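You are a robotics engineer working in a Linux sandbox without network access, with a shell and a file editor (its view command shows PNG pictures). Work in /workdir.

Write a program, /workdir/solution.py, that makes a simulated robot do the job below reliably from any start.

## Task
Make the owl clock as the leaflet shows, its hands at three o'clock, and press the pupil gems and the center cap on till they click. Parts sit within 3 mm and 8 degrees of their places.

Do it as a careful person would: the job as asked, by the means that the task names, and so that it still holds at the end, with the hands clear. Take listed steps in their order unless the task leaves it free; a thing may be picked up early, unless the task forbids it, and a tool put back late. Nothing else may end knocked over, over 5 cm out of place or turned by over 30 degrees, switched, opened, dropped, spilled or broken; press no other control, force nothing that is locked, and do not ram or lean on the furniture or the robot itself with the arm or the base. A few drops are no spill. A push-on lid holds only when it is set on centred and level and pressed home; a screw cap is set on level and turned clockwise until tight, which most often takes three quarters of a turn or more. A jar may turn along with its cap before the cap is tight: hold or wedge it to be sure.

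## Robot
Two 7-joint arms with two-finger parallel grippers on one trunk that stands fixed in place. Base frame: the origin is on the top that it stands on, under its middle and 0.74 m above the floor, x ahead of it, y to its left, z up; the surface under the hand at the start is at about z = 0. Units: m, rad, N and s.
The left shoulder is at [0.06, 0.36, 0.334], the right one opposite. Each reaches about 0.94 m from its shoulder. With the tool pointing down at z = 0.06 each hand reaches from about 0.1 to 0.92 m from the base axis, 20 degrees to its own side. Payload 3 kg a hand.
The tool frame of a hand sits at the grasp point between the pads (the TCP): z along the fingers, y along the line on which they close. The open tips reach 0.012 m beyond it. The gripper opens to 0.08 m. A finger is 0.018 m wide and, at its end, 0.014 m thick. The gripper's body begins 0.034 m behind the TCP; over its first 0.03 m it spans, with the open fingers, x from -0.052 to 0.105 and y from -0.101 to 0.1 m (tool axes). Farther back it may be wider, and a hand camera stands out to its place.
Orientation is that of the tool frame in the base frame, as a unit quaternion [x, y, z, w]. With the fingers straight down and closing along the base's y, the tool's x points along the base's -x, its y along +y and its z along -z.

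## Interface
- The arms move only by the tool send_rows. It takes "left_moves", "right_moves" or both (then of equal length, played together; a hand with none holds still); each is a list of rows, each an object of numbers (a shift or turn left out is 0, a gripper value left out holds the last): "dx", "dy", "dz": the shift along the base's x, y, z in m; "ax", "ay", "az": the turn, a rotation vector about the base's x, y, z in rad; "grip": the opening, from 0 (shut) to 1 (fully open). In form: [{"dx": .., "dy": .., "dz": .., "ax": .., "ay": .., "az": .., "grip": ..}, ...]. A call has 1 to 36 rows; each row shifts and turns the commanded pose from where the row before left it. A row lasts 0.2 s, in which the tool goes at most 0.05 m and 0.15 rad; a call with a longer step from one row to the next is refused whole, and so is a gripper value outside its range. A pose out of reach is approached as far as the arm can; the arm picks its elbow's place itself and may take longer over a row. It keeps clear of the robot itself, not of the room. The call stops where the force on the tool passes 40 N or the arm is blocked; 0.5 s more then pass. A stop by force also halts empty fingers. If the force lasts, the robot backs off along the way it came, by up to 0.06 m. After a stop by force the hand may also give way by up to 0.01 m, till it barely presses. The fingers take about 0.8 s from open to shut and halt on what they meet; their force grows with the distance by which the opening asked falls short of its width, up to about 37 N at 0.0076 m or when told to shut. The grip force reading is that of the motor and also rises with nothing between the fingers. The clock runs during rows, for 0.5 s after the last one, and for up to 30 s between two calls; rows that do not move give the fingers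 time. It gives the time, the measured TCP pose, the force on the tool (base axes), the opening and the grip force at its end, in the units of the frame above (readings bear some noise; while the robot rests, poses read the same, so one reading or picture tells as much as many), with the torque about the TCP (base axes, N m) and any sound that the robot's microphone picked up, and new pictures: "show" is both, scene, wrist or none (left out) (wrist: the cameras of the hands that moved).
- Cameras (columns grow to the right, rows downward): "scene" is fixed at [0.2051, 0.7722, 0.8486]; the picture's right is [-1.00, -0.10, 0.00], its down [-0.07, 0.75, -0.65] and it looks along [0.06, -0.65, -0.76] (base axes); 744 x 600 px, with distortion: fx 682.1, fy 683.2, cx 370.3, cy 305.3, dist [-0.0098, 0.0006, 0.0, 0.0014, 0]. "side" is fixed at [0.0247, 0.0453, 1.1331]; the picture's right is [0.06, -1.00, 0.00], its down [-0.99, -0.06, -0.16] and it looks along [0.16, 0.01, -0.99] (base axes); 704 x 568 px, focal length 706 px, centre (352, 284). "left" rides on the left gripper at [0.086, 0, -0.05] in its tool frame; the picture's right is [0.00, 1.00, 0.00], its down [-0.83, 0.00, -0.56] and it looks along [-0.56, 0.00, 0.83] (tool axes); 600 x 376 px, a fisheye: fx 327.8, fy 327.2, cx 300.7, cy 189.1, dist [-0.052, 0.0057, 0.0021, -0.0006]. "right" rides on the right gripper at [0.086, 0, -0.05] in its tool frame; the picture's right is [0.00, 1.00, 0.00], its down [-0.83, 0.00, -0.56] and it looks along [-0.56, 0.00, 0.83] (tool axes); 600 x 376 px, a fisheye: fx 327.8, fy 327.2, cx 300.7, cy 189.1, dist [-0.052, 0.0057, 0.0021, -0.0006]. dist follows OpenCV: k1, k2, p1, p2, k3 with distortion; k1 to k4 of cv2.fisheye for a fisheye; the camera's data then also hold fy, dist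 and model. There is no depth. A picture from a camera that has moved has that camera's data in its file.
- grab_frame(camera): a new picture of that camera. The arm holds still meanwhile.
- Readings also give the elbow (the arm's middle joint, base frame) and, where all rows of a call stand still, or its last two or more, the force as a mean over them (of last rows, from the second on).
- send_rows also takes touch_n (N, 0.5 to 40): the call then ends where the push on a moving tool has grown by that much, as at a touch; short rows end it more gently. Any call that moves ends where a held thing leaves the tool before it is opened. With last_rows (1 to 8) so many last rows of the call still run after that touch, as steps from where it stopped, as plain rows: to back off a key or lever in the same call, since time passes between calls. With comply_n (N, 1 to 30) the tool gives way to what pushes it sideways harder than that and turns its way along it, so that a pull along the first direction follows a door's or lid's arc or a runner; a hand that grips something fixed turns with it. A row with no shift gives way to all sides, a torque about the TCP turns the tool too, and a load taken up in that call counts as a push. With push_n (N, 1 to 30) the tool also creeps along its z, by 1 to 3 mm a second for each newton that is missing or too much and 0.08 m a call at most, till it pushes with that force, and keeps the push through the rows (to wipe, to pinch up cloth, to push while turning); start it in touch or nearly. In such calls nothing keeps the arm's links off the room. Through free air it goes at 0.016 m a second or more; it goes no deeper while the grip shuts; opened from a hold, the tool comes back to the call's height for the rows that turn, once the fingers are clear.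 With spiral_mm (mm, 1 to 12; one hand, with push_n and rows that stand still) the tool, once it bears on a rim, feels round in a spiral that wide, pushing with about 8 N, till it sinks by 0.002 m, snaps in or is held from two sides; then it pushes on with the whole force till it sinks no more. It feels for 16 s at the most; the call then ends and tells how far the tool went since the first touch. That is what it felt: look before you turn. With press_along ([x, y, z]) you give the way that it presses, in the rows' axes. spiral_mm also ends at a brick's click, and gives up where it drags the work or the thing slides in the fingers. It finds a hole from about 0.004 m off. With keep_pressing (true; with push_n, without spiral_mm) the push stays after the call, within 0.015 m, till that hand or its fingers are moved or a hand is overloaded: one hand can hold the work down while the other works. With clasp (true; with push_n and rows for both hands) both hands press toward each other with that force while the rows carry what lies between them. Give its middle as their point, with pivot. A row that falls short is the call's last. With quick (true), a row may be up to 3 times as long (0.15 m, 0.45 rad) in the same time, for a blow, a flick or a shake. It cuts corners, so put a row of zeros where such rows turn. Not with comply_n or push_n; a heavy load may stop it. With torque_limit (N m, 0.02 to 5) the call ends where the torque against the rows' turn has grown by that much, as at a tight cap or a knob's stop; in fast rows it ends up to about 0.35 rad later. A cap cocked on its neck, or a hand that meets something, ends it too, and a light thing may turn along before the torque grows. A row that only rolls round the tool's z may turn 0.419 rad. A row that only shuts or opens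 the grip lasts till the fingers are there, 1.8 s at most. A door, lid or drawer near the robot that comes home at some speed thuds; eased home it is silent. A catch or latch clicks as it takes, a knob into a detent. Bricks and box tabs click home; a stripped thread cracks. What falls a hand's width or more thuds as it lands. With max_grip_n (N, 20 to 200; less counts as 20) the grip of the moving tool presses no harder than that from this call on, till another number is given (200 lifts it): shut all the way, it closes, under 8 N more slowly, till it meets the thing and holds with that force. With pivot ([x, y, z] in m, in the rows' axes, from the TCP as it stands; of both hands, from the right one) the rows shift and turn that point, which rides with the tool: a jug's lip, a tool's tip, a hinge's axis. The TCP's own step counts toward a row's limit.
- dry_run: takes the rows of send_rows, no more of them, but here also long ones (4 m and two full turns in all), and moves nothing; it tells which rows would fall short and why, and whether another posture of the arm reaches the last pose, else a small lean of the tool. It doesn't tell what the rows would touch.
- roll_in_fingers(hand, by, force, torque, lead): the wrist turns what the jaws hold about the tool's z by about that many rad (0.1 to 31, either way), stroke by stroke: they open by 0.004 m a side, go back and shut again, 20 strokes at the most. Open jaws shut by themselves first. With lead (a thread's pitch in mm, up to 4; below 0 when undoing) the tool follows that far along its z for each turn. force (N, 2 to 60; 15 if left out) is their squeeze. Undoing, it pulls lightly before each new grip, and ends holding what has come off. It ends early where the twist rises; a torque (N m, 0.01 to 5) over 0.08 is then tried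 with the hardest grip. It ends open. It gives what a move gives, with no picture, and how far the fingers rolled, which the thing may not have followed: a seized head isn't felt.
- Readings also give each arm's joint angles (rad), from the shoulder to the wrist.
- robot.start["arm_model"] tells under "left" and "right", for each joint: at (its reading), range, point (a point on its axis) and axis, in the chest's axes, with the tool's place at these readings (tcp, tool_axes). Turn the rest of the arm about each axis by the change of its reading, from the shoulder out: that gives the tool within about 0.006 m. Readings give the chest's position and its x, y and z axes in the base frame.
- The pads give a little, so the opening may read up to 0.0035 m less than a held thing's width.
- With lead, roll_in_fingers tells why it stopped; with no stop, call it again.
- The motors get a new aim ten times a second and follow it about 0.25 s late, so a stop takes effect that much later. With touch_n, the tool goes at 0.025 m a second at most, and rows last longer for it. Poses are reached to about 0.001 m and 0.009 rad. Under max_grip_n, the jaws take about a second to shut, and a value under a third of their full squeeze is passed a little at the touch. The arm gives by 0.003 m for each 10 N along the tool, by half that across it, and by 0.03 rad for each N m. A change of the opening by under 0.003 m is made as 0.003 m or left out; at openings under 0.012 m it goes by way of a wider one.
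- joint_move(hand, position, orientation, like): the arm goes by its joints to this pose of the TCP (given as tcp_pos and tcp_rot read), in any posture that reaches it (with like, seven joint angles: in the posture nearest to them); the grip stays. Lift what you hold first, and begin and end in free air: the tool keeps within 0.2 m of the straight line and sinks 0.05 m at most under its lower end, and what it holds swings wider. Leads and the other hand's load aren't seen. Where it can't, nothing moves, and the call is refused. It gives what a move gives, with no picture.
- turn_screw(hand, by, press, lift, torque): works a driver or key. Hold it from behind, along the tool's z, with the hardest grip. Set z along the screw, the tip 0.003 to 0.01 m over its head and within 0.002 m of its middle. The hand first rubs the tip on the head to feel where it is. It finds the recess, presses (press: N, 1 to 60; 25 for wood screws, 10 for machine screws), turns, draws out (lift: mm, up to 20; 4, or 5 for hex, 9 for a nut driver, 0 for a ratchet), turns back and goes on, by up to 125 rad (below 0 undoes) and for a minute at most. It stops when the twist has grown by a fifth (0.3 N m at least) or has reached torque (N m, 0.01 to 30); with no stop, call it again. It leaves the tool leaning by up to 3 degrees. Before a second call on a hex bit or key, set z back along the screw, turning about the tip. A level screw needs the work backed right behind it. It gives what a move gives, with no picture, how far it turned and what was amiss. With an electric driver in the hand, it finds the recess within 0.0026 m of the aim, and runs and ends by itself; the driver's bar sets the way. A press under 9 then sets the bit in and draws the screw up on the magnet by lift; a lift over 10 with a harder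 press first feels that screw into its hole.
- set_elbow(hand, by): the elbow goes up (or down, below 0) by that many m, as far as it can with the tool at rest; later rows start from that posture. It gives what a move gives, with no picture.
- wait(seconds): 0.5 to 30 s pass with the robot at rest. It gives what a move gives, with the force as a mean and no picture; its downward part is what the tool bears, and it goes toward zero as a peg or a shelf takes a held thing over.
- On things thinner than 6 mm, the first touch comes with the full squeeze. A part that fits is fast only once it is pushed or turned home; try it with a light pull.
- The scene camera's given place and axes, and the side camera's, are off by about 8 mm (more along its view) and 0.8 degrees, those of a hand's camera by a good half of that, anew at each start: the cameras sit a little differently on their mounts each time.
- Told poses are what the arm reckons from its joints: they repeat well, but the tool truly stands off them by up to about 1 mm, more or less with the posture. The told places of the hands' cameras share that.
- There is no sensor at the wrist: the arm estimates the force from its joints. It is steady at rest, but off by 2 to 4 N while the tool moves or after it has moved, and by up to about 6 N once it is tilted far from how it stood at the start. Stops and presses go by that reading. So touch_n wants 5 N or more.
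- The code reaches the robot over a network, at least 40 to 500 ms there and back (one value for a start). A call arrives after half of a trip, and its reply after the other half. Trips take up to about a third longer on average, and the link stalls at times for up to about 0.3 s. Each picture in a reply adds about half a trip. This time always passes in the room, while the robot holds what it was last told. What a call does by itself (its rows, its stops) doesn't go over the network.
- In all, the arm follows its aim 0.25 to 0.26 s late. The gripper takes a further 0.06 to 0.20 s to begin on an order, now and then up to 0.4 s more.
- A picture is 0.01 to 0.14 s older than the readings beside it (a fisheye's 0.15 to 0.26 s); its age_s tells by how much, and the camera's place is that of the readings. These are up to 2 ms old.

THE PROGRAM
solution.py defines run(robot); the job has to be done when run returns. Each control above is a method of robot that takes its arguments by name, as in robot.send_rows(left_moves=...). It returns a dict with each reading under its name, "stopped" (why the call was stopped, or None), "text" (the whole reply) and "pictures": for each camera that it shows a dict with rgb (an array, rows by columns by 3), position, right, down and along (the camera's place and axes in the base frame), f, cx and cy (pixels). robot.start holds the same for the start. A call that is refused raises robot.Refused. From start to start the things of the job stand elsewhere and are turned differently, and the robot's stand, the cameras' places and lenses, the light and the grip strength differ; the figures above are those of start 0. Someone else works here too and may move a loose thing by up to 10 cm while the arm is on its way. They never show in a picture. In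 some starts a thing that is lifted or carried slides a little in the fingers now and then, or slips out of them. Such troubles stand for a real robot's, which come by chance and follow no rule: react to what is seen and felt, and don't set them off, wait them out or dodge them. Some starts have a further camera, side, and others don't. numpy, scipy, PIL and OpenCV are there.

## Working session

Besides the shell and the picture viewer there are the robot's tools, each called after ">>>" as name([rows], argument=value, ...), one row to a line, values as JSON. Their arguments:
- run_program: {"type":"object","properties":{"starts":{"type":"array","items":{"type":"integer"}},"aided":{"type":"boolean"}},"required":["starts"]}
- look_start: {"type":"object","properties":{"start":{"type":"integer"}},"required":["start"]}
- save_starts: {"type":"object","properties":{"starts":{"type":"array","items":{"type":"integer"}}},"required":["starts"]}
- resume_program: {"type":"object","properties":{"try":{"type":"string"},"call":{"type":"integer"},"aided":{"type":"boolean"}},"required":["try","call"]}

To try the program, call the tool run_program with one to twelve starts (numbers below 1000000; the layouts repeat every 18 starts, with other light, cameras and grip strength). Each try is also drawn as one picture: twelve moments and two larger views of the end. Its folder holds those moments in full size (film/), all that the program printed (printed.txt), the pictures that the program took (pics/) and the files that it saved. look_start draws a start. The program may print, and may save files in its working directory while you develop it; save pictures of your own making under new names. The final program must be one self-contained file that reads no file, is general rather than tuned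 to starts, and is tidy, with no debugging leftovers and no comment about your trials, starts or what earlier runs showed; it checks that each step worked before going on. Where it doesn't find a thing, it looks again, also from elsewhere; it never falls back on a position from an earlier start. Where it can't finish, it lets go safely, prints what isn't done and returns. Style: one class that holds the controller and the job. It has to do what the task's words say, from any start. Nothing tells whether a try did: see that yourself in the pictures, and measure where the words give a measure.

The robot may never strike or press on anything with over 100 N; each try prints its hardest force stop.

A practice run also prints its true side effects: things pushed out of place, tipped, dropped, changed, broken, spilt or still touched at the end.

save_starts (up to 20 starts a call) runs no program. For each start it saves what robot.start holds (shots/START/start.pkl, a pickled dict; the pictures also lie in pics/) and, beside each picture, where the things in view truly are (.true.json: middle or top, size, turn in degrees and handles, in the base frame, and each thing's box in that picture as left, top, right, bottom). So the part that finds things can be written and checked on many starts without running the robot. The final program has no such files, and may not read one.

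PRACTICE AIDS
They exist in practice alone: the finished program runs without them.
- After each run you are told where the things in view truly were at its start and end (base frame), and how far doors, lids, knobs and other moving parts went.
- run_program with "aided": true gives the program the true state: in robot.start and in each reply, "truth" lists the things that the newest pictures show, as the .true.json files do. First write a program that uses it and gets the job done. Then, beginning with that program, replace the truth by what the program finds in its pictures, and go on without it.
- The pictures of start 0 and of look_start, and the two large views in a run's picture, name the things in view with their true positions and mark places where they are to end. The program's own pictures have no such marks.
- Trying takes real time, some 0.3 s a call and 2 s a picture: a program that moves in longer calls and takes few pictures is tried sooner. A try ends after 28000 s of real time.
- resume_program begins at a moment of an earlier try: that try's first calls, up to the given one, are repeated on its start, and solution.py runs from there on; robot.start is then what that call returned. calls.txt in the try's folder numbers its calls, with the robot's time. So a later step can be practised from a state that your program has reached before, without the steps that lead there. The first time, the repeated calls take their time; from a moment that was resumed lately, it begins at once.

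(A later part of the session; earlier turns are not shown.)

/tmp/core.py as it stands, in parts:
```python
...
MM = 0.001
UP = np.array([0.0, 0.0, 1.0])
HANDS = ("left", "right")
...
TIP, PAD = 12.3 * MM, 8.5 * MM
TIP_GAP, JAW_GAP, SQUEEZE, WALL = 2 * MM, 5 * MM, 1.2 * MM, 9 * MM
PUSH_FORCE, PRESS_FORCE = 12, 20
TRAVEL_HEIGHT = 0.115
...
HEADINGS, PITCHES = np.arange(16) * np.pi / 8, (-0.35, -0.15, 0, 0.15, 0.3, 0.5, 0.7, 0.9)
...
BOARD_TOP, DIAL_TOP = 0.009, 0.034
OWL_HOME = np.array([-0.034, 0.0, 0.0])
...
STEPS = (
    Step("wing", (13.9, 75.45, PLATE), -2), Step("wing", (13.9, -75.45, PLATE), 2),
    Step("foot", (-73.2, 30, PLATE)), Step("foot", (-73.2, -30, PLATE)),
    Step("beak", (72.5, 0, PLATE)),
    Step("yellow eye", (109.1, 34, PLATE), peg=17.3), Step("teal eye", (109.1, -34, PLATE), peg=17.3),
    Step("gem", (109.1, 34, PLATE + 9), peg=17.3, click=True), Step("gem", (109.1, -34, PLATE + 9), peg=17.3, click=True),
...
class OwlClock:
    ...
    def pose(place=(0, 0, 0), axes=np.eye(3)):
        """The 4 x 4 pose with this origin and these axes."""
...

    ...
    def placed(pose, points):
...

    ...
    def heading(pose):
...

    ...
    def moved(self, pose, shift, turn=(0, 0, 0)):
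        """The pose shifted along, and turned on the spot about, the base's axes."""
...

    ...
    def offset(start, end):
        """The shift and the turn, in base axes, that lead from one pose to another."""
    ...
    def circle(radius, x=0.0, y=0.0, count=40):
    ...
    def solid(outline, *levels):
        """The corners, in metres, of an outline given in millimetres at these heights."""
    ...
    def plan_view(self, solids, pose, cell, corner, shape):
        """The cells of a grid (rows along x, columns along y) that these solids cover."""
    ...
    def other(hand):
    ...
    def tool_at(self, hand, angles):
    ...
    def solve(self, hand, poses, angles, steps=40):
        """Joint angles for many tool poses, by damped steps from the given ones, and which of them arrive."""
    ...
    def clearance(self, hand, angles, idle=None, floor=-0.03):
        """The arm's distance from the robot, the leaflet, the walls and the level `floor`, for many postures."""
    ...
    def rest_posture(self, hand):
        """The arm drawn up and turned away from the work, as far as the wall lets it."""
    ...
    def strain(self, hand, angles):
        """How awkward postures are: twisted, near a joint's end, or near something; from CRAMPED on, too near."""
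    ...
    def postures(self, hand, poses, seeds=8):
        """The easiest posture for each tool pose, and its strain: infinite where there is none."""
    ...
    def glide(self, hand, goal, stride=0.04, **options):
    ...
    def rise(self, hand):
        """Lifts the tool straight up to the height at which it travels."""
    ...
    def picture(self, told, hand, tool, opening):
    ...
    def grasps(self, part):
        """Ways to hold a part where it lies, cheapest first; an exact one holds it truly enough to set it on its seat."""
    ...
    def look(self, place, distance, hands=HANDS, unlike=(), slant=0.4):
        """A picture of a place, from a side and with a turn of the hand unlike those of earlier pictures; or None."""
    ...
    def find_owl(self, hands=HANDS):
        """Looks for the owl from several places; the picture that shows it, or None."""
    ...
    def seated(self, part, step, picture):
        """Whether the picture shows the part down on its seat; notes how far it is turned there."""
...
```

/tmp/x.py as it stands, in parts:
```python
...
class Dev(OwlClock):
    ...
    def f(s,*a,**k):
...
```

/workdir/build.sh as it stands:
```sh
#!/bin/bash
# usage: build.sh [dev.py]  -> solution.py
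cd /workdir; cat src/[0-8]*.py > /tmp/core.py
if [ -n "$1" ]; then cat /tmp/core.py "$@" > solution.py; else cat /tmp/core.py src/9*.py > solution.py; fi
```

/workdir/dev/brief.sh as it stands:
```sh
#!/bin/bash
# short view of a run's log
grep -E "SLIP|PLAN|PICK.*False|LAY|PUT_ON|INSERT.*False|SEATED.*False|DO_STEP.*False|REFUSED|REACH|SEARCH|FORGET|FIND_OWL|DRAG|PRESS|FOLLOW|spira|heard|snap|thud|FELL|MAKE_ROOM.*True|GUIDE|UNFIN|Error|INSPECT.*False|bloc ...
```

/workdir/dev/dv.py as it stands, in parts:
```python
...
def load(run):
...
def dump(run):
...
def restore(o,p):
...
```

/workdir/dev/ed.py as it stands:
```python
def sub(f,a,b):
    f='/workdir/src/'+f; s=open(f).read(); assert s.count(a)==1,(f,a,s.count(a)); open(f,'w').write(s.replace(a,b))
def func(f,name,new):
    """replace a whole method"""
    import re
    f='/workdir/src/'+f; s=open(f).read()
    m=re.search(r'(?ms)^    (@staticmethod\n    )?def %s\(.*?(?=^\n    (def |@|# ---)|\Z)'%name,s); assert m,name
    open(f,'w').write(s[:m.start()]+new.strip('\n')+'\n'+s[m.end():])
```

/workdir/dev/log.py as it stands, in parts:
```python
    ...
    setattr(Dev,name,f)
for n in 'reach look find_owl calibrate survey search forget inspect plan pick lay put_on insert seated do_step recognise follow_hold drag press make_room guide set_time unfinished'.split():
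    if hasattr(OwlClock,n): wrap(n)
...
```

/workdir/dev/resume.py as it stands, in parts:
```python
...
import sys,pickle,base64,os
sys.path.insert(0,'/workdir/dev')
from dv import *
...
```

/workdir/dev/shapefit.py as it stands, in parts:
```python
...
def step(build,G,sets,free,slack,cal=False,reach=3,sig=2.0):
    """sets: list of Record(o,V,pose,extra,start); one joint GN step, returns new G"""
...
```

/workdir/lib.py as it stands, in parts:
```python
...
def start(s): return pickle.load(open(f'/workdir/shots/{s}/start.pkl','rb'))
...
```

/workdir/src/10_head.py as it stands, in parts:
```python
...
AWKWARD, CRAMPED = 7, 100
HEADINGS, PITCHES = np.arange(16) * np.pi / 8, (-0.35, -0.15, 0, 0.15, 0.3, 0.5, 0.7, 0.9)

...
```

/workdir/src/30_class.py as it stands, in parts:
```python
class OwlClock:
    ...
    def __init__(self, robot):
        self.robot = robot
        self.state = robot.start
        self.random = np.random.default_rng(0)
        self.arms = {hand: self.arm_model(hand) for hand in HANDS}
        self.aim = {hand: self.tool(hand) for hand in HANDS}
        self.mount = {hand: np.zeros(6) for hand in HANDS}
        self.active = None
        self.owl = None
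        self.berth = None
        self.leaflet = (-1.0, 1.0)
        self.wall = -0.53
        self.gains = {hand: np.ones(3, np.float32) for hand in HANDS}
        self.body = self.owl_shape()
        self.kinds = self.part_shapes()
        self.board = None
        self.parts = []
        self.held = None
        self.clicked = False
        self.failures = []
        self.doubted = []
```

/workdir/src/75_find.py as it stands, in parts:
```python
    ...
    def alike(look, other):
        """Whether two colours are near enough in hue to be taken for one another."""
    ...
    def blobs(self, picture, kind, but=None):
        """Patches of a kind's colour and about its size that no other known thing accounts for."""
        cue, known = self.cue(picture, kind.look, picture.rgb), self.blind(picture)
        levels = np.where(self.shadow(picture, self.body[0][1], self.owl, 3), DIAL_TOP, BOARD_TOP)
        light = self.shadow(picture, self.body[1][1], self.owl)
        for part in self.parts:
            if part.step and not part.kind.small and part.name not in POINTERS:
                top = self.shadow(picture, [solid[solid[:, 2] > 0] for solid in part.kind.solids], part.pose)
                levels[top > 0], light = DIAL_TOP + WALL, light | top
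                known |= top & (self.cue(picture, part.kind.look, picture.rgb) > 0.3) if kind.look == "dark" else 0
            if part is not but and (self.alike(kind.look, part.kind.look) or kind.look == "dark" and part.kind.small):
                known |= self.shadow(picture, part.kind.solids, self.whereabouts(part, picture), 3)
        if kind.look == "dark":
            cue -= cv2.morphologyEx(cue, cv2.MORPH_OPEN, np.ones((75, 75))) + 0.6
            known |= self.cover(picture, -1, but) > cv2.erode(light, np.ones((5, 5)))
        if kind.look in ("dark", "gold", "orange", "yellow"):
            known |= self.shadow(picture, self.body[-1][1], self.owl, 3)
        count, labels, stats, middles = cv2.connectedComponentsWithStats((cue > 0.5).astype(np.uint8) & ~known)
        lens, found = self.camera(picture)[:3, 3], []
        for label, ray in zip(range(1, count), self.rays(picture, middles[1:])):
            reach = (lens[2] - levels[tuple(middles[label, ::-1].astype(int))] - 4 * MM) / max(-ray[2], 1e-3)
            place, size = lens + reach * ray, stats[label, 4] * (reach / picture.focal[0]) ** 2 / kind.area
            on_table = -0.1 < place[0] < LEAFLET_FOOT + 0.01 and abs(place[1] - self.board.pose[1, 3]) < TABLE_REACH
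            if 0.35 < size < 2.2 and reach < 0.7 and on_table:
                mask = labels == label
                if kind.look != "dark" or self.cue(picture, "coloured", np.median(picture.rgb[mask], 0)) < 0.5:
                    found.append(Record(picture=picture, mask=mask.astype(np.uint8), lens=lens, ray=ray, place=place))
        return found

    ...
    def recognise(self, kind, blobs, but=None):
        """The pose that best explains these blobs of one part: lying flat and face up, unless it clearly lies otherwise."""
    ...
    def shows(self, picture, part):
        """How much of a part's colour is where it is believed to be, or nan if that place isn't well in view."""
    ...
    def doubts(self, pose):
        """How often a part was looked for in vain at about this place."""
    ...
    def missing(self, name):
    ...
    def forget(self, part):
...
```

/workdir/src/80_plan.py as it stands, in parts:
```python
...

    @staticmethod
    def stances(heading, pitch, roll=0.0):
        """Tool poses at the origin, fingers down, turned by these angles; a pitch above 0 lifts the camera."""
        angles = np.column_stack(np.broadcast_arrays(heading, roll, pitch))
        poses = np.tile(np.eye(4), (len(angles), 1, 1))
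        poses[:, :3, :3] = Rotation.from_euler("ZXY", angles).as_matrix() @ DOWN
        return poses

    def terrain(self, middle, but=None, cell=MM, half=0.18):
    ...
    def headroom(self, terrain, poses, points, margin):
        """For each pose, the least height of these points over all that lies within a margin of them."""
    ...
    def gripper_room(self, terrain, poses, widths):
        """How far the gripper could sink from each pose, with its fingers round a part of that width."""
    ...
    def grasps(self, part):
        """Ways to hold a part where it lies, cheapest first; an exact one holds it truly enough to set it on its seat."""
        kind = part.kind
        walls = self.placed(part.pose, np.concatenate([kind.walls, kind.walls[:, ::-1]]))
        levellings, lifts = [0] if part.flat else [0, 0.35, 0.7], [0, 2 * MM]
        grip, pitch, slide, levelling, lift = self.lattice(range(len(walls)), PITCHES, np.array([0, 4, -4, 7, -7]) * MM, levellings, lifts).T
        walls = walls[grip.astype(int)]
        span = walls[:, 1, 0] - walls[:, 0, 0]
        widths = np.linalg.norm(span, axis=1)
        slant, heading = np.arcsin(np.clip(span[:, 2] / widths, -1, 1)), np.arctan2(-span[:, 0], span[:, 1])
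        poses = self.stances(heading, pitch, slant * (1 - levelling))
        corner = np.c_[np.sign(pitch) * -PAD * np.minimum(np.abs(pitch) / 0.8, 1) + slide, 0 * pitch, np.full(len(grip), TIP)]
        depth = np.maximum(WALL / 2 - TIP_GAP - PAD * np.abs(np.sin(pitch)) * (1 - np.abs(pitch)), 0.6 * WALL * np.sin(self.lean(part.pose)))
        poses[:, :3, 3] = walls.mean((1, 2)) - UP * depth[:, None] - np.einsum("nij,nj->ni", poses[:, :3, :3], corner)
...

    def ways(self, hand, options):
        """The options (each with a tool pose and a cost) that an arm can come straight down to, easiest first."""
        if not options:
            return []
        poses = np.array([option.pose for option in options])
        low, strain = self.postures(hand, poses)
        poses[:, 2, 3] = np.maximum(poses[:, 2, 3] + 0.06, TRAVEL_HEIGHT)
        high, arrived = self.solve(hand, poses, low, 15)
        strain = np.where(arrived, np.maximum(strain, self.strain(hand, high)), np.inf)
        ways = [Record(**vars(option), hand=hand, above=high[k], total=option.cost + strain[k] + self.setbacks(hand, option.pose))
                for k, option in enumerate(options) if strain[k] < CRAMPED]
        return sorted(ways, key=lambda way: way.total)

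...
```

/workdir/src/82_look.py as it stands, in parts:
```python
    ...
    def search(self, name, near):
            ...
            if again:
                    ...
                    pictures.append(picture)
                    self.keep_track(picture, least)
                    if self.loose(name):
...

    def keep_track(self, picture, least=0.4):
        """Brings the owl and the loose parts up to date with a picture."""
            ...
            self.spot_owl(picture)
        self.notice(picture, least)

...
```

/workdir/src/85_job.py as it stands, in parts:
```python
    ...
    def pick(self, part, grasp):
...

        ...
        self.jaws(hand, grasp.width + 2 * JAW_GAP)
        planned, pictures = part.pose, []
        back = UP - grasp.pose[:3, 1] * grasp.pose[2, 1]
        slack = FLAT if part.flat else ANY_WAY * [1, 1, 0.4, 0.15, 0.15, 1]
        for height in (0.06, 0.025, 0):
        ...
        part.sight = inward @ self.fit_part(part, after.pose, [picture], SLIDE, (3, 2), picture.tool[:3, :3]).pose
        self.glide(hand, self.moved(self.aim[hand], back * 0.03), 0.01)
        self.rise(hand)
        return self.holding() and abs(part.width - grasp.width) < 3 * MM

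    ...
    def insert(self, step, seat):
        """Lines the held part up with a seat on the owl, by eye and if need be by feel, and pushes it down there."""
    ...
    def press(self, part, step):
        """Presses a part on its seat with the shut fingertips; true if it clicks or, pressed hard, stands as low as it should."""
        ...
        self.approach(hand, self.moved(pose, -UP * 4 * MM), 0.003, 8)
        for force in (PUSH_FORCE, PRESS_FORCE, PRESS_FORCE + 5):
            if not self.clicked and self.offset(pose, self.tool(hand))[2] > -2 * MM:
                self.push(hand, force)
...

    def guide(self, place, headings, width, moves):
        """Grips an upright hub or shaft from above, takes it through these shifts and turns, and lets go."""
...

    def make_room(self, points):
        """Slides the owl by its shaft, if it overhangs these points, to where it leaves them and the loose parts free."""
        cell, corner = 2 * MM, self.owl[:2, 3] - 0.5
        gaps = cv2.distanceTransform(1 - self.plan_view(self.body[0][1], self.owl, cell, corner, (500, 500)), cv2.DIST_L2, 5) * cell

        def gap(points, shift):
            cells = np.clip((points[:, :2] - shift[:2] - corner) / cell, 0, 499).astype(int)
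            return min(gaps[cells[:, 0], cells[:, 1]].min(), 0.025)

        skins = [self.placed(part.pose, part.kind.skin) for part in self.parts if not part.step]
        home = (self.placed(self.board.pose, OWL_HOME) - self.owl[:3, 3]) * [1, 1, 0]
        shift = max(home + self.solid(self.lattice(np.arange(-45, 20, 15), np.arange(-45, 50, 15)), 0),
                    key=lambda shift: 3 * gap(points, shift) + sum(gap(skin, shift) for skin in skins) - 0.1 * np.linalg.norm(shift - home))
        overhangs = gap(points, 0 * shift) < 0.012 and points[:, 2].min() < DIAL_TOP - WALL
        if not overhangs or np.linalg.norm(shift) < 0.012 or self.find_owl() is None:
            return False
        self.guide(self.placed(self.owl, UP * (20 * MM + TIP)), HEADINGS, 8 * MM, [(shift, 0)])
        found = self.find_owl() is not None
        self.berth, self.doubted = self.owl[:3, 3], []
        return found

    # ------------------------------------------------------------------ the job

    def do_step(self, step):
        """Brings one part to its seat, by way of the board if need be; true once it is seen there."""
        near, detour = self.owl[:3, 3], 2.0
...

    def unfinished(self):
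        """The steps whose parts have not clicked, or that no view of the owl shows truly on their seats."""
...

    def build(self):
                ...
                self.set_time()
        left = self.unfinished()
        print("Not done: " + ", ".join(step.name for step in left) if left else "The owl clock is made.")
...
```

```bash
cd /workdir && cp -r src /tmp/src_026
cat > /tmp/e.py <<'E'
import sys; sys.path.insert(0,'/workdir/dev')
from ed import *
# --- finding
func('75_find.py','notice','''
    def notice(self, picture, wanted=None, least=0.4):
        """Forgets loose parts that have left their place, and takes in missing ones that the picture shows.

        A wanted kind needs only the support `least`, and has the first claim on what was taken for a part of like colour.
        """
        for part in [part for part in self.parts if not part.step and part is not self.held]:
            if self.shows(picture, part) < (2 if wanted and self.alike(wanted.look, part.kind.look) else 0.15):
                self.forget(part)
        for name, kind in self.kinds.items():
            if self.missing(name):
                fits = [self.recognise(kind, [blob]) for blob in self.blobs(picture, kind)[:6]]
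                fits = sorted(((fit.support - 0.15 * self.doubts(fit.pose), fit) for fit in fits), key=lambda rated: -rated[0])
                for support, fit in fits[:self.missing(name)]:
                    if support > (least if kind is wanted else 0.4):
                        self.parts.append(Record(name=name, kind=kind, pose=fit.pose, flat=True, step=None))
''')
sub('75_find.py','on_table = -0.1 < place[0]','on_table = -0.04 < place[0]')
sub('82_look.py','self.keep_track(picture, least)','self.keep_track(picture, self.kinds[name], least)')
sub('82_look.py','def keep_track(self, picture, least=0.4):','def keep_track(self, picture, *wanted):')
sub('82_look.py','self.notice(picture, least)','self.notice(picture, *wanted)')
# --- planning
sub('80_plan.py','[0, 2 * MM]\n','[0, MM, 2 * MM]\n')
sub('80_plan.py','''    def ways(self, hand, options):''','''    def way_out(self, part, tool):
        """The least level shift after which a held part can rise without catching under the owl or what is on it."""
        shifts = np.vstack([self.solid(self.circle(far, count=16), 0) for far in (0, 3, 6, 10, 15, 22, 30, 42, 56)])
        terrain = self.terrain(part.pose[:3, 3], part)
        room = self.headroom(terrain, np.array([self.moved(part.pose, shift) for shift in shifts]), part.kind.skin, 3.5 * MM)
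        caught = (part.pose[2, 3] - room > DIAL_TOP - 4 * MM) & (part.pose[2, 3] < DIAL_TOP - WALL)
        fouled = self.gripper_room(terrain, np.array([self.moved(tool, shift) for shift in shifts]), part.width) < -3 * MM
        costs = np.linalg.norm(shifts, axis=1) + caught + 0.03 * ((room < -2 * MM) | fouled)
        return shifts[costs.argmin()] * caught[0]

    def ways(self, hand, options):''')
sub('85_job.py','''        self.glide(hand, self.moved(self.aim[hand], back * 0.03), 0.01)
''','''        out = self.way_out(part, picture.tool)
        if out.any():
            self.glide(hand, self.moved(self.aim[hand], out + UP * 1.5 * MM), 0.005)
        self.glide(hand, self.moved(self.aim[hand], back * 0.03), 0.01)
''')
E
python3 /tmp/e.py; cat dev/t_plan.py | head -60; grep -n "minute" runs/026_start114/log.txt | head -5 | cut -c1-200
```

```text
from shape_parts import *
import time
NM={'wing':'owl wing','foot':'owl foot','beak':'owl beak','yellow eye':'yellow eye disc','teal eye':'teal eye disc','gem':'pupil gem','hour hand':'hour hand','minute hand':'minute hand','cap':'center cap'}
MN={v:k for k,v in NM.items()}
def world(s):
    o=clock(s); T=truth(s); b=np.array([t for t in T if 'body' in t['name']][0]['centre']); lf=[t for t in T if 'leaflet' in t['name']][0]['centre']
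    o.owl=o.pose([b[0]-0.035,b[1],0.034]); o.board=Record(solids=[o.solid(o.box(-160,160,-330,330),0)],pose=o.pose([*b[:2],0.009])); o.wall=b[1]-0.71; o.leaflet=lf[1]+np.array([-.22,.22])
    for t in T:
        if t['name'] not in MN: continue
        k=o.kinds[MN[t['name']]]; X=tpose(o,t); X[2,3]=0.009*(t["centre"][2]>0.01)
        if t['tilt']>1:
            c=np.array(t['centre']); v=np.vstack(k.solids); m=(v.min(0)+v.max(0))/2; a=np.radians(t['tilt']); Z=o.turn(z=np.radians(t['yaw']+90))
            if t['tilt']>80: R=o.turn(z=np.radians(t['yaw']+180))@o.turn(y=0.15)@o.turn(x=-a if s==1 else a)
            else: R=(o.turn(y=-a) if c[0]<0.17 else o.turn(x=-a*np.sign(c[1]-b[1])))@Z
            X=o.pose(c-R@m,R); X[2,3]-=o.placed(X,v)[:,2].min()
        o.parts.append(Record(name=MN[t['name']],kind=k,pose=X,flat=t['tilt']<=1,step=None))
    return o
if __name__=='__main__':
  for s in map(int,sys.argv[1:]):
    o=world(s); out=''; t0=time.time()
    for step in STEPS:
        goal=o.owl@o.seat(step); part=min([p for p in o.parts if p.name==step[0] and not p.step],key=lambda p:np.linalg.norm(p.pose[:3,3]-goal[:3,3]))
        out+=' '+step[0][:4]+':'
        for n in range(3):
            p=o.plan(part,step,2+2*n)
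            if p is None: out+='NONE(%d)'%len(o.grasps(part)); break
            o.active=p.hand; out+=p.hand[0]+('' if p.final else 's')+('%.1f'%p.total if p.total>1 else '')
            if p.final: break
            X=o.ways(p.hand,o.layings(part,p,step,o.clearings(part)))[0].pose@p.hold
            if o.lean(X)<0.9: part.pose=o.pose([*X[:2,3],0.009],o.turn(z=o.heading(X))); part.flat=True; out+='>'
            else: part.pose=X; out+='(side)>'
        part.pose=goal; part.step=step
    print(s,'%.0fs'%(time.time()-t0),out,flush=True)
34:  80 #47 ['wing[ 419.5 -344.8    8.9] h64 l0', 'foot[172.1 251.    9. ] h121 l0', 'beak[ 320.7 -169.1    9. ] h21 l0', 'yellow eye[ 436.6 -220.8    8.9] h-171 l0', 'teal eye[406.  187.8   8.9] h-12
435: 774 #587  INSPECT minute hand[  96.8 -239.2   -0.2] h-153 l0 -> True
436: 774 #587  PLAN minute hand[  96.8 -239.2   -0.2] h-153 l0 -> way(left False tot5.6 g3.0 w18 at[  97. -238.   17.] z[-0.11, -0.33, -0.94] yaw-108)
440: 782 #590  PICK minute hand[  96.8 -239.2   -0.2] h-153 l0 -> False
443: 797 #599  INSPECT minute hand[  96.7 -239.1   -0.4] h-153 l0 -> True
```

```bash
cd /workdir && cat > /tmp/t.py <<'E'
import sys; sys.path.insert(0,'/workdir/dev')
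from dv import *
import time
o,D=dump('026_start114')
p=[p for p in D if p.by=='look' and any(x['name']=='minute hand' for x in p.state['parts'])][-8]
restore(o,p)
part=[x for x in o.parts if x.name=='minute hand'][0]
print(part.pose[:3,3],np.degrees(o.heading(part.pose)),part.flat)
t=time.time(); G=o.grasps(part); print(len(G),time.time()-t)
for hand in HANDS:
    W=o.ways(hand,G)
    for w in W[:12]:
        a,_=o.postures(hand,w.pose[None])
        print(hand,'%.1f g%.1f'%(w.total,w.cost),'head %.0f'%np.degrees(o.heading(w.pose@np.diag([-1,1,-1,1]))),'tilt %.2f'%np.arccos(-w.pose[2,2]),w.pose[:3,3]*1e3,'room %.0f'%(1e3*o.clearance(hand,a,o.rest_posture(o.other(hand)))[0]),w.true)
E
python3 /tmp/t.py; sed -n 436,442p runs/026_start114/log.txt | cut -c1-400
```

```text
[ 0.1  -0.24 -0.  ] -152.89766966031033 True
345 0.10933279991149902
left 5.6 g3.0 head -108 tilt 0.35 [  97.   -238.34   16.27] room 18 False
 774 #587  PLAN minute hand[  96.8 -239.2   -0.2] h-153 l0 -> way(left False tot5.6 g3.0 w18 at[  97. -238.   17.] z[-0.11, -0.33, -0.94] yaw-108)
 781 #589   send l True grip z115.0 [ 0.4 -0.2  0. ] [-0.1 -0.  -0. ] F[ 0.1 -2.1 -1. ] w28.2
 782 #590   FELL left [1.136, 0.497, 0.342, 2.244, -0.044, 0.108, -0.429] [-1.129, -0.567, 0.735, 2.602, -0.051, 1.136, -1.529] room 27 time_s: 781.5 / left_tcp_pos: [0.097, -0.2387, 0.0958] / left_tcp_rot: [0.797, 0.578, -0.141, 0.103] / left_ft_force: [-0.5, -1.1, -2.0] / left_wrist_torque: [0.22, -0.16, 0.09] / left_opening: 0.0282 / left_grasp_force: 0.1 / left_joint angles: [1.136, 0.497, 0.3
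 782 #590   send l False  z95.8 [-0.  -0.2 19.3] [-0.1 -0.  -0. ] F[-0.5 -1.1 -2. ] w28.2
 782 #590  PICK minute hand[  96.8 -239.2   -0.2] h-153 l0 -> False
 789 #595   RECOGNISE -> fit s0.97 True
 797 #599   RECOGNISE -> fit s0.93 True
```

```bash
cd /workdir && cat >> /tmp/t.py <<'E'
for g in G:
    tilt=np.arccos(-g.pose[2,2])
    if tilt>0.6:
        h=np.degrees(o.heading(g.pose@np.diag([-1,1,-1,1])))
        if 20<h<150:
            a,s=o.postures('right',g.pose[None]); hi=o.moved(g.pose,UP*(0.115-g.pose[2,3])); b,ok=o.solve('right',hi[None],a,15)
            print('%.0f %.2f c%.1f'%(h,tilt,g.cost),g.pose[:3,3]*1e3,s,ok,o.strain('right',b))
print(sorted(set(round(np.degrees(o.heading(g.pose@np.diag([-1,1,-1,1])))) for g in G if np.arccos(-g.pose[2,2])>0.8)))
E
python3 /tmp/t.py
```

```text
[ 0.1  -0.24 -0.  ] -152.89766966031033 True
345 0.10160565376281738
left 5.6 g3.0 head -108 tilt 0.35 [  97.   -238.34   16.27] room 18 False
140 0.90 c2.3 [  93.47 -236.21   16.52] [inf] [False] [4.]
50 0.70 c2.5 [  98.23 -237.33   17.39] [inf] [False] [106.35]
140 0.70 c2.5 [  95.08 -237.58   17.39] [inf] [False] [112.18]
95 0.70 c2.5 [  96.6  -236.8    17.39] [inf] [ True] [106.28]
117 0.70 c3.5 [  95.76 -237.04   17.39] [inf] [False] [107.72]
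27 0.70 c3.5 [  98.77 -238.01   17.39] [inf] [False] [106.98]
72 0.70 c3.5 [  97.47 -236.9    17.39] [inf] [ True] [105.97]
[-175, -153, -130, 140, 162]/tmp/t.py:16: RuntimeWarning: invalid value encountered in arccos
  tilt=np.arccos(-g.pose[2,2])
/tmp/t.py:22: RuntimeWarning: invalid value encountered in arccos
  print(sorted(set(round(np.degrees(o.heading(g.pose@np.diag([-1,1,-1,1])))) for g in G if np.arccos(-g.pose[2,2])>0.8)))
```

```bash
cd /workdir && sed -i 's/(-0.35, -0.15, 0, 0.15, 0.3, 0.5, 0.7, 0.9)/(-0.35, -0.15, 0, 0.15, 0.3, 0.5, 0.7, 0.8, 0.9)/' src/10_head.py && python3 /tmp/t.py 2>/dev/null; python3 - <<'E'
import pickle,glob,numpy as np,json
for d in sorted(glob.glob('/workdir/shots/*/start.pkl'),key=lambda f:(int(f.split('/')[-2])%18)):
    s=pickle.load(open(d,'rb')); n=int(d.split('/')[-2])
    if n%18 in (6,15,0): print(n,s['chest position'],np.round(s['arm_model']['right']['point'][0],4))
E
```

```text
[ 0.1  -0.24 -0.  ] -152.89766966031033 True
361 0.10541462898254395
left 4.8 g2.2 head 50 tilt 0.80 [  98.66 -236.82   17.43] room 24 True
left 5.6 g3.0 head -108 tilt 0.35 [  97.   -238.34   16.27] room 18 False
left 6.5 g3.2 head 72 tilt 0.80 [  97.67 -236.27   17.43] room 22 False
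50 0.80 c2.2 [  98.66 -236.82   17.43] [2.6] [False] [1.01]
140 0.80 c2.2 [  94.57 -237.15   17.43] [inf] [False] [107.8]
95 0.80 c2.2 [  96.55 -236.14   17.43] [2.6] [False] [1.44]
140 0.90 c2.3 [  93.47 -236.21   16.52] [inf] [False] [4.57]
95 0.70 c2.5 [  96.6  -236.8    17.39] [inf] [ True] [106.28]
140 0.70 c2.5 [  95.08 -237.58   17.39] [inf] [False] [110.91]
50 0.70 c2.5 [  98.23 -237.33   17.39] [inf] [ True] [106.75]
27 0.80 c3.2 [  99.36 -237.71   17.43] [inf] [False] [105.88]
117 0.80 c3.2 [  95.46 -236.45   17.43] [inf] [False] [105.82]
72 0.80 c3.2 [  97.67 -236.27   17.43] [2.71] [False] [1.11]
27 0.70 c3.5 [  98.77 -238.01   17.39] [inf] [False] [106.98]
72 0.70 c3.5 [  97.47 -236.9    17.39] [inf] [ True] [105.97]
117 0.70 c3.5 [  95.76 -237.04   17.39] [inf] [False] [107.72]
[-175, -153, -130, -108, -63, 5, 140, 162]
0 [-0.0, 0.0, 0.3341] [ 0.06 -0.36  0.  ]
6 [-0.0003, 0.0001, 0.3342] [ 0.06 -0.36  0.  ]
105 [-0.0, -0.0001, 0.3339] [ 0.06 -0.36  0.  ]
15 [0.0, -0.0, 0.334] [ 0.06 -0.36  0.  ]
```

```bash
cd /workdir && cat > /tmp/t.py <<'E'
import sys; sys.path.insert(0,'/workdir/dev')
from dv import *
o,D=dump('026_start114')
p=[p for p in D if p.by=='look' and any(x['name']=='minute hand' for x in p.state['parts'])][-8]
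restore(o,p)
part=[x for x in o.parts if x.name=='minute hand'][0]
G=o.grasps(part)
print(o.arms['right'].range.T)
for g in G:
    tilt=np.arccos(np.clip(-g.pose[2,2],-1,1)); h=np.degrees(o.heading(g.pose@np.diag([-1,1,-1,1])))
    if .75<tilt<.85 and 40<h<100:
        a,s=o.postures('right',g.pose[None]); print('%.0f'%h,a[0],s,1e3*o.clearance('right',a,o.rest_posture('left')))
        for up,out in ((0.03,0),(0.06,0),(0.098,0),(0.098,0.03)):
            hi=o.moved(g.pose,[out*.3,out,up]); b,ok=o.solve('right',hi[None],a,15); print('   ',up,out,b[0],ok,o.strain('right',b),1e3*o.offset(hi,o.tool_at('right',b[0]))[:3])
E
python3 /tmp/t.py
```

```text
[[-2.86 -1.73 -2.86  0.1  -2.86 -0.58 -3.65]
 [ 2.86  1.73  2.86  3.04  2.86  3.12  2.08]]
50 [ 1.09  0.28  0.02  2.96  0.26  0.71 -0.03] [2.6] [24.1]
    0.03 0 [ 1.21  0.14 -0.1   2.99  0.25  0.83 -0.01] [False] [2.36] [ 0.58  1.13 -0.53]
    0.06 0 [ 1.13  0.01 -0.04  2.99  0.19  0.96  0.04] [False] [0.88] [ 3.52  6.5  -1.9 ]
    0.098 0 [ 0.41 -0.21  0.73  2.99  0.31  1.17 -0.05] [False] [0.93] [ 4.78  8.88 -0.48]
    0.098 0.03 [ 1.13 -0.14 -0.03  2.95  0.18  1.12  0.09] [ True] [0.69] [0. 0. 0.]
95 [ 0.91  0.32  0.39  2.94 -0.5   0.77  0.21] [2.6] [23.86]
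    0.03 0 [ 0.87  0.15  0.5   2.99 -0.34  0.84  0.09] [ True] [2.54] [-0. -0. -0.]
    0.06 0 [ 0.79  0.01  0.65  2.99 -0.19  0.96 -0.03] [False] [1.03] [ 0.78  6.74 -2.11]
    0.098 0 [ 0.88 -0.19  0.64  2.99 -0.03  1.13 -0.17] [False] [0.91] [ 0.81 11.72 -0.88]
    0.098 0.03 [ 0.76 -0.18  0.73  2.95 -0.04  1.12 -0.18] [ True] [0.77] [ 0. -0. -0.]
72 [ 0.83  0.31  0.34  2.94 -0.22  0.73  0.17] [2.71] [22.38]
    0.03 0 [ 0.79  0.15  0.43  2.98 -0.1   0.83  0.08] [ True] [2.62] [ 0. -0.  0.]
    0.06 0 [0.76 0.   0.51 2.99 0.   0.96 0.  ] [False] [1.31] [ 1.3   4.11 -0.99]
    0.098 0 [ 0.16 -0.55  1.36  2.99  0.55  1.27 -0.45] [False] [2.71] [ 0.3   1.23 -0.27]
    0.098 0.03 [ 0.68 -0.15  0.62  2.93  0.1   1.14 -0.07] [ True] [0.65] [ 0.  0. -0.]
```

```bash
cd /workdir && cat > /tmp/e.py <<'E'
import sys; sys.path.insert(0,'/workdir/dev')
from ed import *
sub('80_plan.py','''    def ways(self, hand, options):
        """The options (each with a tool pose and a cost) that an arm can come straight down to, easiest first."""
''','''    @staticmethod
    def retreat(pose):
        """The way back from a tool pose, for a unit of height: up between the jaws, and backward too if the tool lies low."""
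        return UP - pose[:3, 1] * pose[2, 1] - 0.45 * pose[:3, 2] * [1, 1, 0] * (pose[2, 2] > -0.8)

    def ways(self, hand, options):
        """The options (each with a tool pose and a cost) that an arm can come down to, easiest first."""
''')
sub('80_plan.py','''        poses[:, 2, 3] = np.maximum(poses[:, 2, 3] + 0.06, TRAVEL_HEIGHT)
        high, arrived''','''        poses[:, :3, 3] += [self.retreat(pose) * max(0.06, TRAVEL_HEIGHT - pose[2, 3]) for pose in poses]
        high, arrived''')
sub('85_job.py','''        planned, pictures = part.pose, []
        back = UP - grasp.pose[:3, 1] * grasp.pose[2, 1]
''','''        planned, back, pictures = part.pose, self.retreat(grasp.pose), []
''')
sub('85_job.py','''        self.glide(hand, self.moved(self.aim[hand], back * 0.03), 0.01)
        self.rise(hand)
''','''        self.glide(hand, self.moved(self.aim[hand], back * 0.03), 0.01)
        self.glide(hand, self.moved(self.aim[hand], back * max(TRAVEL_HEIGHT - self.aim[hand][2, 3], 0)), 0.025)
''')
E
python3 /tmp/e.py; cat > /tmp/t.py <<'E'
import sys; sys.path.insert(0,'/workdir/dev')
from dv import *
import time
o,D=dump('026_start114')
p=[p for p in D if p.by=='look' and any(x['name']=='minute hand' for x in p.state['parts'])][-8]
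restore(o,p)
part=[x for x in o.parts if x.name=='minute hand'][0]
G=o.grasps(part)
for hand in HANDS:
    W=o.ways(hand,G)
    for w in W[:12]:
        a,_=o.postures(hand,w.pose[None])
        print(hand,'%.1f g%.1f'%(w.total,w.cost),'head %.0f'%np.degrees(o.heading(w.pose@np.diag([-1,1,-1,1]))),'tilt %.2f'%np.arccos(-w.pose[2,2]),w.pose[:3,3]*1e3,'room %.0f'%(1e3*o.clearance(hand,a,o.rest_posture(o.other(hand)))[0]),w.true)
E
python3 /tmp/t.py; grep "PLAN minute\|PICK minute" runs/014_start24/log.txt runs/015_start24/log.txt | cut -c1-200
```

```text
left 4.8 g2.2 head 50 tilt 0.80 [  98.66 -236.82   17.43] room 24 True
left 5.6 g3.0 head -108 tilt 0.35 [  97.   -238.34   16.27] room 18 False
left 6.5 g3.2 head 72 tilt 0.80 [  97.67 -236.27   17.43] room 22 False
right 4.8 g2.2 head 95 tilt 0.80 [  96.55 -236.14   17.43] room 24 True
right 4.8 g2.2 head 50 tilt 0.80 [  98.66 -236.82   17.43] room 24 True
right 5.9 g3.2 head 72 tilt 0.80 [  97.67 -236.27   17.43] room 22 False
runs/014_start24/log.txt: 787 #609  PLAN minute hand[  95.7 -239.8   -0.2] h-153 l0 -> way(left True tot4.7 g2.0 w18 at[  96. -239.   17.] z[-0.11, -0.33, -0.94] yaw-108)
runs/014_start24/log.txt: 795 #612  PICK minute hand[  95.7 -239.8   -0.2] h-153 l0 -> False
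runs/014_start24/log.txt: 809 #621  PLAN minute hand[  95.9 -239.7    0.2] h-153 l0 -> way(right False tot5.6 g2.9 w18 at[  96. -235.   19.] z[0.06, -0.78, -0.62] yaw94)
runs/014_start24/log.txt: 840 #641  PICK minute hand[  95.4 -240.1   -0.1] h-153 l0 -> True
runs/014_start24/log.txt: 864 #659  PLAN minute hand[327.7 170.8   8.7] h135 l0 -> way(right True tot0.1 g0.0 w18 at[328. 171.  23.] z[-0.0, -0.0, -1.0] yaw112)
runs/014_start24/log.txt: 882 #675  PICK minute hand[327.7 171.4   8.5] h135 l0 -> True
runs/014_start24/log.txt: 894 #684  PLAN minute hand[312.1 144.4   8.5] h112 l0 -> way(right True tot0.6 g0.5 w18 at[312. 144.  23.] z[-0.0, 0.0, -1.0] yaw89)
runs/014_start24/log.txt: 911 #700  PICK minute hand[312.2 144.8   8.6] h112 l0 -> True
runs/015_start24/log.txt: 744 #599  PLAN minute hand[  95.8 -239.9   -0.5] h-153 l0 -> way(left False tot5.7 g3.0 w18 at[  96. -239.   16.] z[-0.11, -0.33, -0.94] yaw-108)
runs/015_start24/log.txt: 750 #602  PICK minute hand[  95.8 -239.9   -0.5] h-153 l0 -> False
runs/015_start24/log.txt: 763 #611  PLAN minute hand[  95.7 -239.8   -0.5] h-153 l0 -> way(left False tot8.7 g3.0 w18 at[  96. -239.   16.] z[-0.11, -0.33, -0.94] yaw-108)
runs/015_start24/log.txt: 763 #611   PLAN minute hand[ 143.3 -212.3   -0.5] h-153 l0 -> way(left False tot3.5 g3.3 w18 at[ 144. -212.   17.] z[-0.43, -0.22, -0.88] yaw27)
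runs/015_start24/log.txt: 763 #611   PLAN minute hand[ 123.2 -192.2   -0.5] h-153 l0 -> way(left True tot1.3 g1.2 w17 at[ 123. -192.   15.] z[-0.1, -0.11, -0.99] yaw-130)
runs/015_start24/log.txt: 763 #611   PLAN minute hand[  95.7 -184.8   -0.5] h-153 l0 -> way(left True tot1.9 g0.0 w17 at[  96. -185.   14.] z[-0.0, 0.0, -1.0] yaw-130)
runs/015_start24/log.txt: 763 #611   PLAN minute hand[  68.2 -192.2   -0.5] h-153 l0 -> way(left True tot2.4 g1.2 w17 at[  68. -192.   15.] z[0.01, -0.15, -0.99] yaw-85)
runs/015_start24/log.txt: 763 #611   PLAN minute hand[  48.  -212.3   -0.5] h-153 l0 -> way(left True tot3.9 g1.2 w17 at[  48. -212.   15.] z[0.01, -0.15, -0.99] yaw-85)
runs/015_start24/log.txt: 763 #611   PLAN minute hand[  40.7 -239.8   -0.5] h-153 l0 -> way(left False tot7.1 g3.4 w18 at[  42. -236.   17.] z[-0.24, -0.75, -0.62] yaw72)
runs/015_start24/log.txt: 763 #611   PLAN minute hand[  48.  -267.3   -0.5] h-153 l0 -> None
runs/015_start24/log.txt: 763 #611   PLAN minute hand[  68.2 -287.5   -0.5] h-153 l0 -> None
runs/015_start24/log.txt: 763 #611   PLAN minute hand[  95.7 -294.8   -0.5] h-153 l0 -> None
runs/015_start24/log.txt: 763 #611   PLAN minute hand[ 123.2 -287.5   -0.5] h-153 l0 -> None
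runs/015_start24/log.txt: 763 #611   PLAN minute hand[ 143.3 -267.3   -0.5] h-153 l0 -> None
runs/015_start24/log.txt: 813 #627  PLAN minute hand[ 113.3 -209.5   -0.2] h-154 l0 -> way(left True tot2.6 g2.0 w17 at[ 114. -209.   17.] z[-0.23, -0.26, -0.94] yaw-131)
runs/015_start24/log.txt: 841 #646  PICK minute hand[ 113.8 -208.8   -0.3] h-154 l0 -> True
```

```bash
cd /workdir && cat > /tmp/e.py <<'E'
import sys; sys.path.insert(0,'/workdir/dev')
from ed import *
sub('80_plan.py','''        return UP - pose[:3, 1] * pose[2, 1] - 0.45 * pose[:3, 2] * [1, 1, 0] * (pose[2, 2] > -0.8)
''','''        way = UP - pose[:3, 1] * pose[2, 1] - 0.45 * pose[:3, 2] * [1, 1, 0] * (pose[2, 2] > -0.75)
        return way / way[2]
''')
func('85_job.py','make_room','''
    def make_room(self, points):
        """Slides the owl a little by its shaft, if it overhangs these points, to leave them and the loose parts free."""
        cell, corner = 2 * MM, self.owl[:2, 3] - 0.5
        gaps = cv2.distanceTransform(1 - self.plan_view(self.body[0][1], self.owl, cell, corner, (500, 500)), cv2.DIST_L2, 5) * cell

        def gap(points, shift):
            cells = np.clip((points[:, :2] - shift[:2] - corner) / cell, 0, 499).astype(int)
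            return min(gaps[cells[:, 0], cells[:, 1]].min(), 0.025)

        skins = [self.placed(part.pose, part.kind.skin) for part in self.parts if not part.step]
        home = (self.placed(self.board.pose, OWL_HOME) - self.owl[:3, 3]) * [1, 1, 0]
        shifts = np.vstack([self.solid(self.circle(far, count=16), 0) for far in (0, 20, 30, 41)]) - self.slid
        shifts = np.vstack([shifts[np.linalg.norm(shifts - home, axis=1) < max(np.linalg.norm(home), 0.043)], home])
        shift = max(shifts, key=lambda shift: 3 * gap(points, shift) + sum(gap(skin, shift) for skin in skins)
                    - 0.1 * np.linalg.norm(shift - home) - 0.05 * (np.linalg.norm(self.slid + shift) > 0.043))
        overhangs = gap(points, 0 * shift) < 0.012 and points[:, 2].min() < DIAL_TOP - WALL
        if not overhangs or np.linalg.norm(shift) < 0.012 or self.find_owl() is None:
            return False
        before = self.owl[:3, 3]
        self.guide(self.placed(self.owl, UP * (20 * MM + TIP)), HEADINGS, 8 * MM, [(shift, 0)])
        found = self.find_owl() is not None
        self.berth, self.slid, self.doubted = self.owl[:3, 3], self.slid + (self.owl[:3, 3] - before) * [1, 1, 0], []
        return found
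''')
sub('30_class.py','        self.berth = None\n','        self.berth = None\n        self.slid = np.zeros(3)\n')
sub('85_job.py','''        for force in (PUSH_FORCE, PRESS_FORCE, PRESS_FORCE + 5):
''','''        for force in (PUSH_FORCE, PRESS_FORCE, PRESS_FORCE + 5)[:1 + 2 * step.click]:
''')
func('85_job.py','unfinished','''
    def unseated(self):
        """The parts that were put on, but that no view of the owl shows truly on their seats."""
        unseen, pictures = [part for part in self.parts if part.step], []
        for _ in range(4):
            if unseen:
                picture = self.look(unseen[0].pose[:3, 3], 0.2, unlike=pictures, slant=0.5)
                pictures += filter(None, [picture])
                unseen = [part for part in unseen if not self.seated(part, part.step, picture)]
        return unseen

    def mend(self):
        """Looks the clock over, presses down or puts on anew what has come off its pegs, and gives the steps not done."""
        for remedy in ("press", "redo", None):
            unseated = self.unseated()
            bare = [part for part in unseated if part.step.peg < WALL]
            if not bare or not remedy:
                break
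            for part in bare:
                if remedy == "press":
                    self.clicked = False
                    self.press(part, part.step)
                else:
                    step, part.step = part.step, None
                    self.do_step(step)
        done = [part.step for part in self.parts
                if part.step and abs(part.askew) < 0.12 and all(part is not other for other in unseated)]
        return [step for step in STEPS if step not in done]
''')
sub('85_job.py','left = self.unfinished()','left = self.mend()')
E
python3 /tmp/e.py; sed -i 's/set_time unfinished/set_time unseated mend/' dev/log.py; sed -i 's/UNFIN/MEND/' dev/brief.sh
grep -n "^ *[0-9]* #[0-9]* *DO_STEP hour" -A3 runs/026_start114/log.txt | cut -c1-150; grep -n "SEATED hour" runs/026_start114/log.txt | head -3;  grep -n "fit.*seated" runs/026_start114/log.txt | tail -12 | cut -c1-100; ls shots
```

```text
418: 742 #562 DO_STEP hour hand -> True
419- 746 #566   fit seated owl [124] s0.99 n420 [0.  0.  0.2] [-0.  -0.2  0.1]
420- 746 #566   fit seated red [124] s0.89 n89 [-0.  -0.1 -0.7] [-0.3 -0.1  0.6]
421- 746 #566  SEATED hour hand[290.8 -16.4  35. ] h-90 l0 -> True
417: 742 #562  SEATED hour hand[291.1 -17.5  34.8] h-89 l0 -> True
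421: 746 #566  SEATED hour hand[290.8 -16.4  35. ] h-90 l0 -> True
431: 763 #580  SEATED hour hand[291.2 -15.5  34.9] h-90 l0 -> True
628:1186 #824   fit seated owl [166] s0.99 n354 [-0.  -0.   0.1] [ 0.  -0.2  0. ]
629:1186 #824   fit seated red [166] s0.91 n95 [ 0.2  0.2 -0.7] [-0.6  0.1  0. ]
631:1186 #824   fit seated owl [166] s0.99 n353 [-0.  -0.   0.1] [ 0.1 -0.2  0. ]
632:1186 #824   fit seated dark [166] s0.98 n45 [-0.   0.1 -0.2] [ 0.  0. -0.]
634:1186 #824   fit seated owl [166] s0.99 n353 [-0.   0.   0.1] [ 0.  -0.2 -0. ]
635:1186 #824   fit seated dark [166] s1.00 n45 [ 0.   0.  -0.5] [ 0.  0. -0.]
637:1186 #824   fit seated owl [166] s0.99 n353 [-0.  -0.   0.1] [ 0.  -0.2  0. ]
638:1186 #824   fit seated purple [166] s0.56 n14 [0.  0.1 0.9] [ 0.   0.1 -0.1]
640:1186 #824   fit seated owl [166] s0.99 n353 [0.  0.  0.1] [ 0.  -0.2 -0. ]
641:1186 #824   fit seated pink [166] s0.87 n118 [ 0.3 -0.2 -0.6] [-0.7 -0.2  0. ]
643:1191 #827   fit seated owl [167] s1.00 n326 [ 0.4 -0.1 -0.1] [ 0.  -0.1 -0.1]
644:1191 #827   fit seated purple [167] s0.71 n108 [0.1 0.2 0.3] [-0.1  0.3 -0. ]
0
1
10
105
11
12
13
14
15
16
17
2
3
4
5
6
7
8
9
```

>>> save_starts(starts=[113,114,116])

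```text
shots/113: start.pkl, pics/000_scene.true.json, pics/000_right.true.json, pics/000_left.true.json, pics/000_side.true.json
shots/114: start.pkl, pics/000_scene.true.json, pics/000_right.true.json, pics/000_left.true.json, pics/000_side.true.json
shots/116: start.pkl, pics/000_scene.true.json, pics/000_right.true.json, pics/000_left.true.json, pics/000_side.true.json
```

```bash
cd /workdir && python3 dev/resume.py 026_start114 124 && tail -3 solution.py
```

```text
    try: work(d)
    except Exception: traceback.print_exc(); d.log(traceback.format_exc())
    finally: pickle.dump(d.dump,open('dump.pkl','wb'))
```

>>> resume_program(try="026_start114", call=566)

```text
start 114: the program ran to its end; ended at 1410 s after 395 calls; force stops 0; side effects: none; picture: runs/028_start114/film.png
truly, at the start (base frame, m): owl clock body middle [0.325, -0.02, 0.036], turned -90.0 degrees; owl wing middle [0.337, 0.29, 0.014], turned 0.0 degrees; yellow eye disc middle [0.435, -0.222, 0.014], turned -13.0 degrees; owl foot middle [0.246, 0.315, 0.012], turned -162.0 degrees; owl wing middle [0.416, -0.35, 0.014], turned -26.0 degrees; teal eye disc middle [0.405, 0.186, 0.014], turned 83.0 degrees; owl foot middle [0.174, 0.247, 0.014], turned 30.0 degrees; owl beak middle [0.319, -0.17, 0.014], turned -70.0 degrees; hour hand middle [0.127, -0.138, 0.005], turned -124.0 degrees; minute hand middle [0.08, -0.247, 0.005], turned 117.0 degrees; pupil gem middle [0.305, 0.099, 0.016], turned -19.0 degrees; pupil gem middle [0.274, 0.159, 0.016], turned 126.0 degrees; center cap middle [0.336, -0.233, 0.016], turned -49.0 degrees; owl clock leaflet middle [0.595, -0.02, 0.133], turned -90.0 degrees; beige project board middle [0.325, -0.02,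 0.005], turned -90.0 degrees
truly, at the end (base frame, m): owl clock body middle [0.325, -0.017, 0.036], turned -90.0 degrees; owl wing middle [0.3, 0.059, 0.039], turned -92.0 degrees; yellow eye disc middle [0.399, 0.017, 0.039], turned 17.0 degrees; owl foot middle [0.214, -0.047, 0.039], turned -90.0 degrees; owl wing middle [0.301, -0.092, 0.039], turned -88.0 degrees; teal eye disc middle [0.399, -0.05, 0.039], turned 0.0 degrees; owl foot middle [0.213, 0.013, 0.039], turned -90.0 degrees; owl beak middle [0.361, -0.016, 0.039], turned -90.0 degrees; hour hand middle [0.289, -0.027, 0.04], turned 175.0 degrees; minute hand middle [0.08, -0.247, 0.005], turned 117.0 degrees; pupil gem middle [0.399, 0.018, 0.05], turned 33.0 degrees; pupil gem middle [0.399, -0.05, 0.05], turned 70.0 degrees; center cap middle [0.336, -0.233, 0.016], turned -49.0 degrees; beige project board middle [0.325, -0.02, 0.005], turned -90.0 degrees
```

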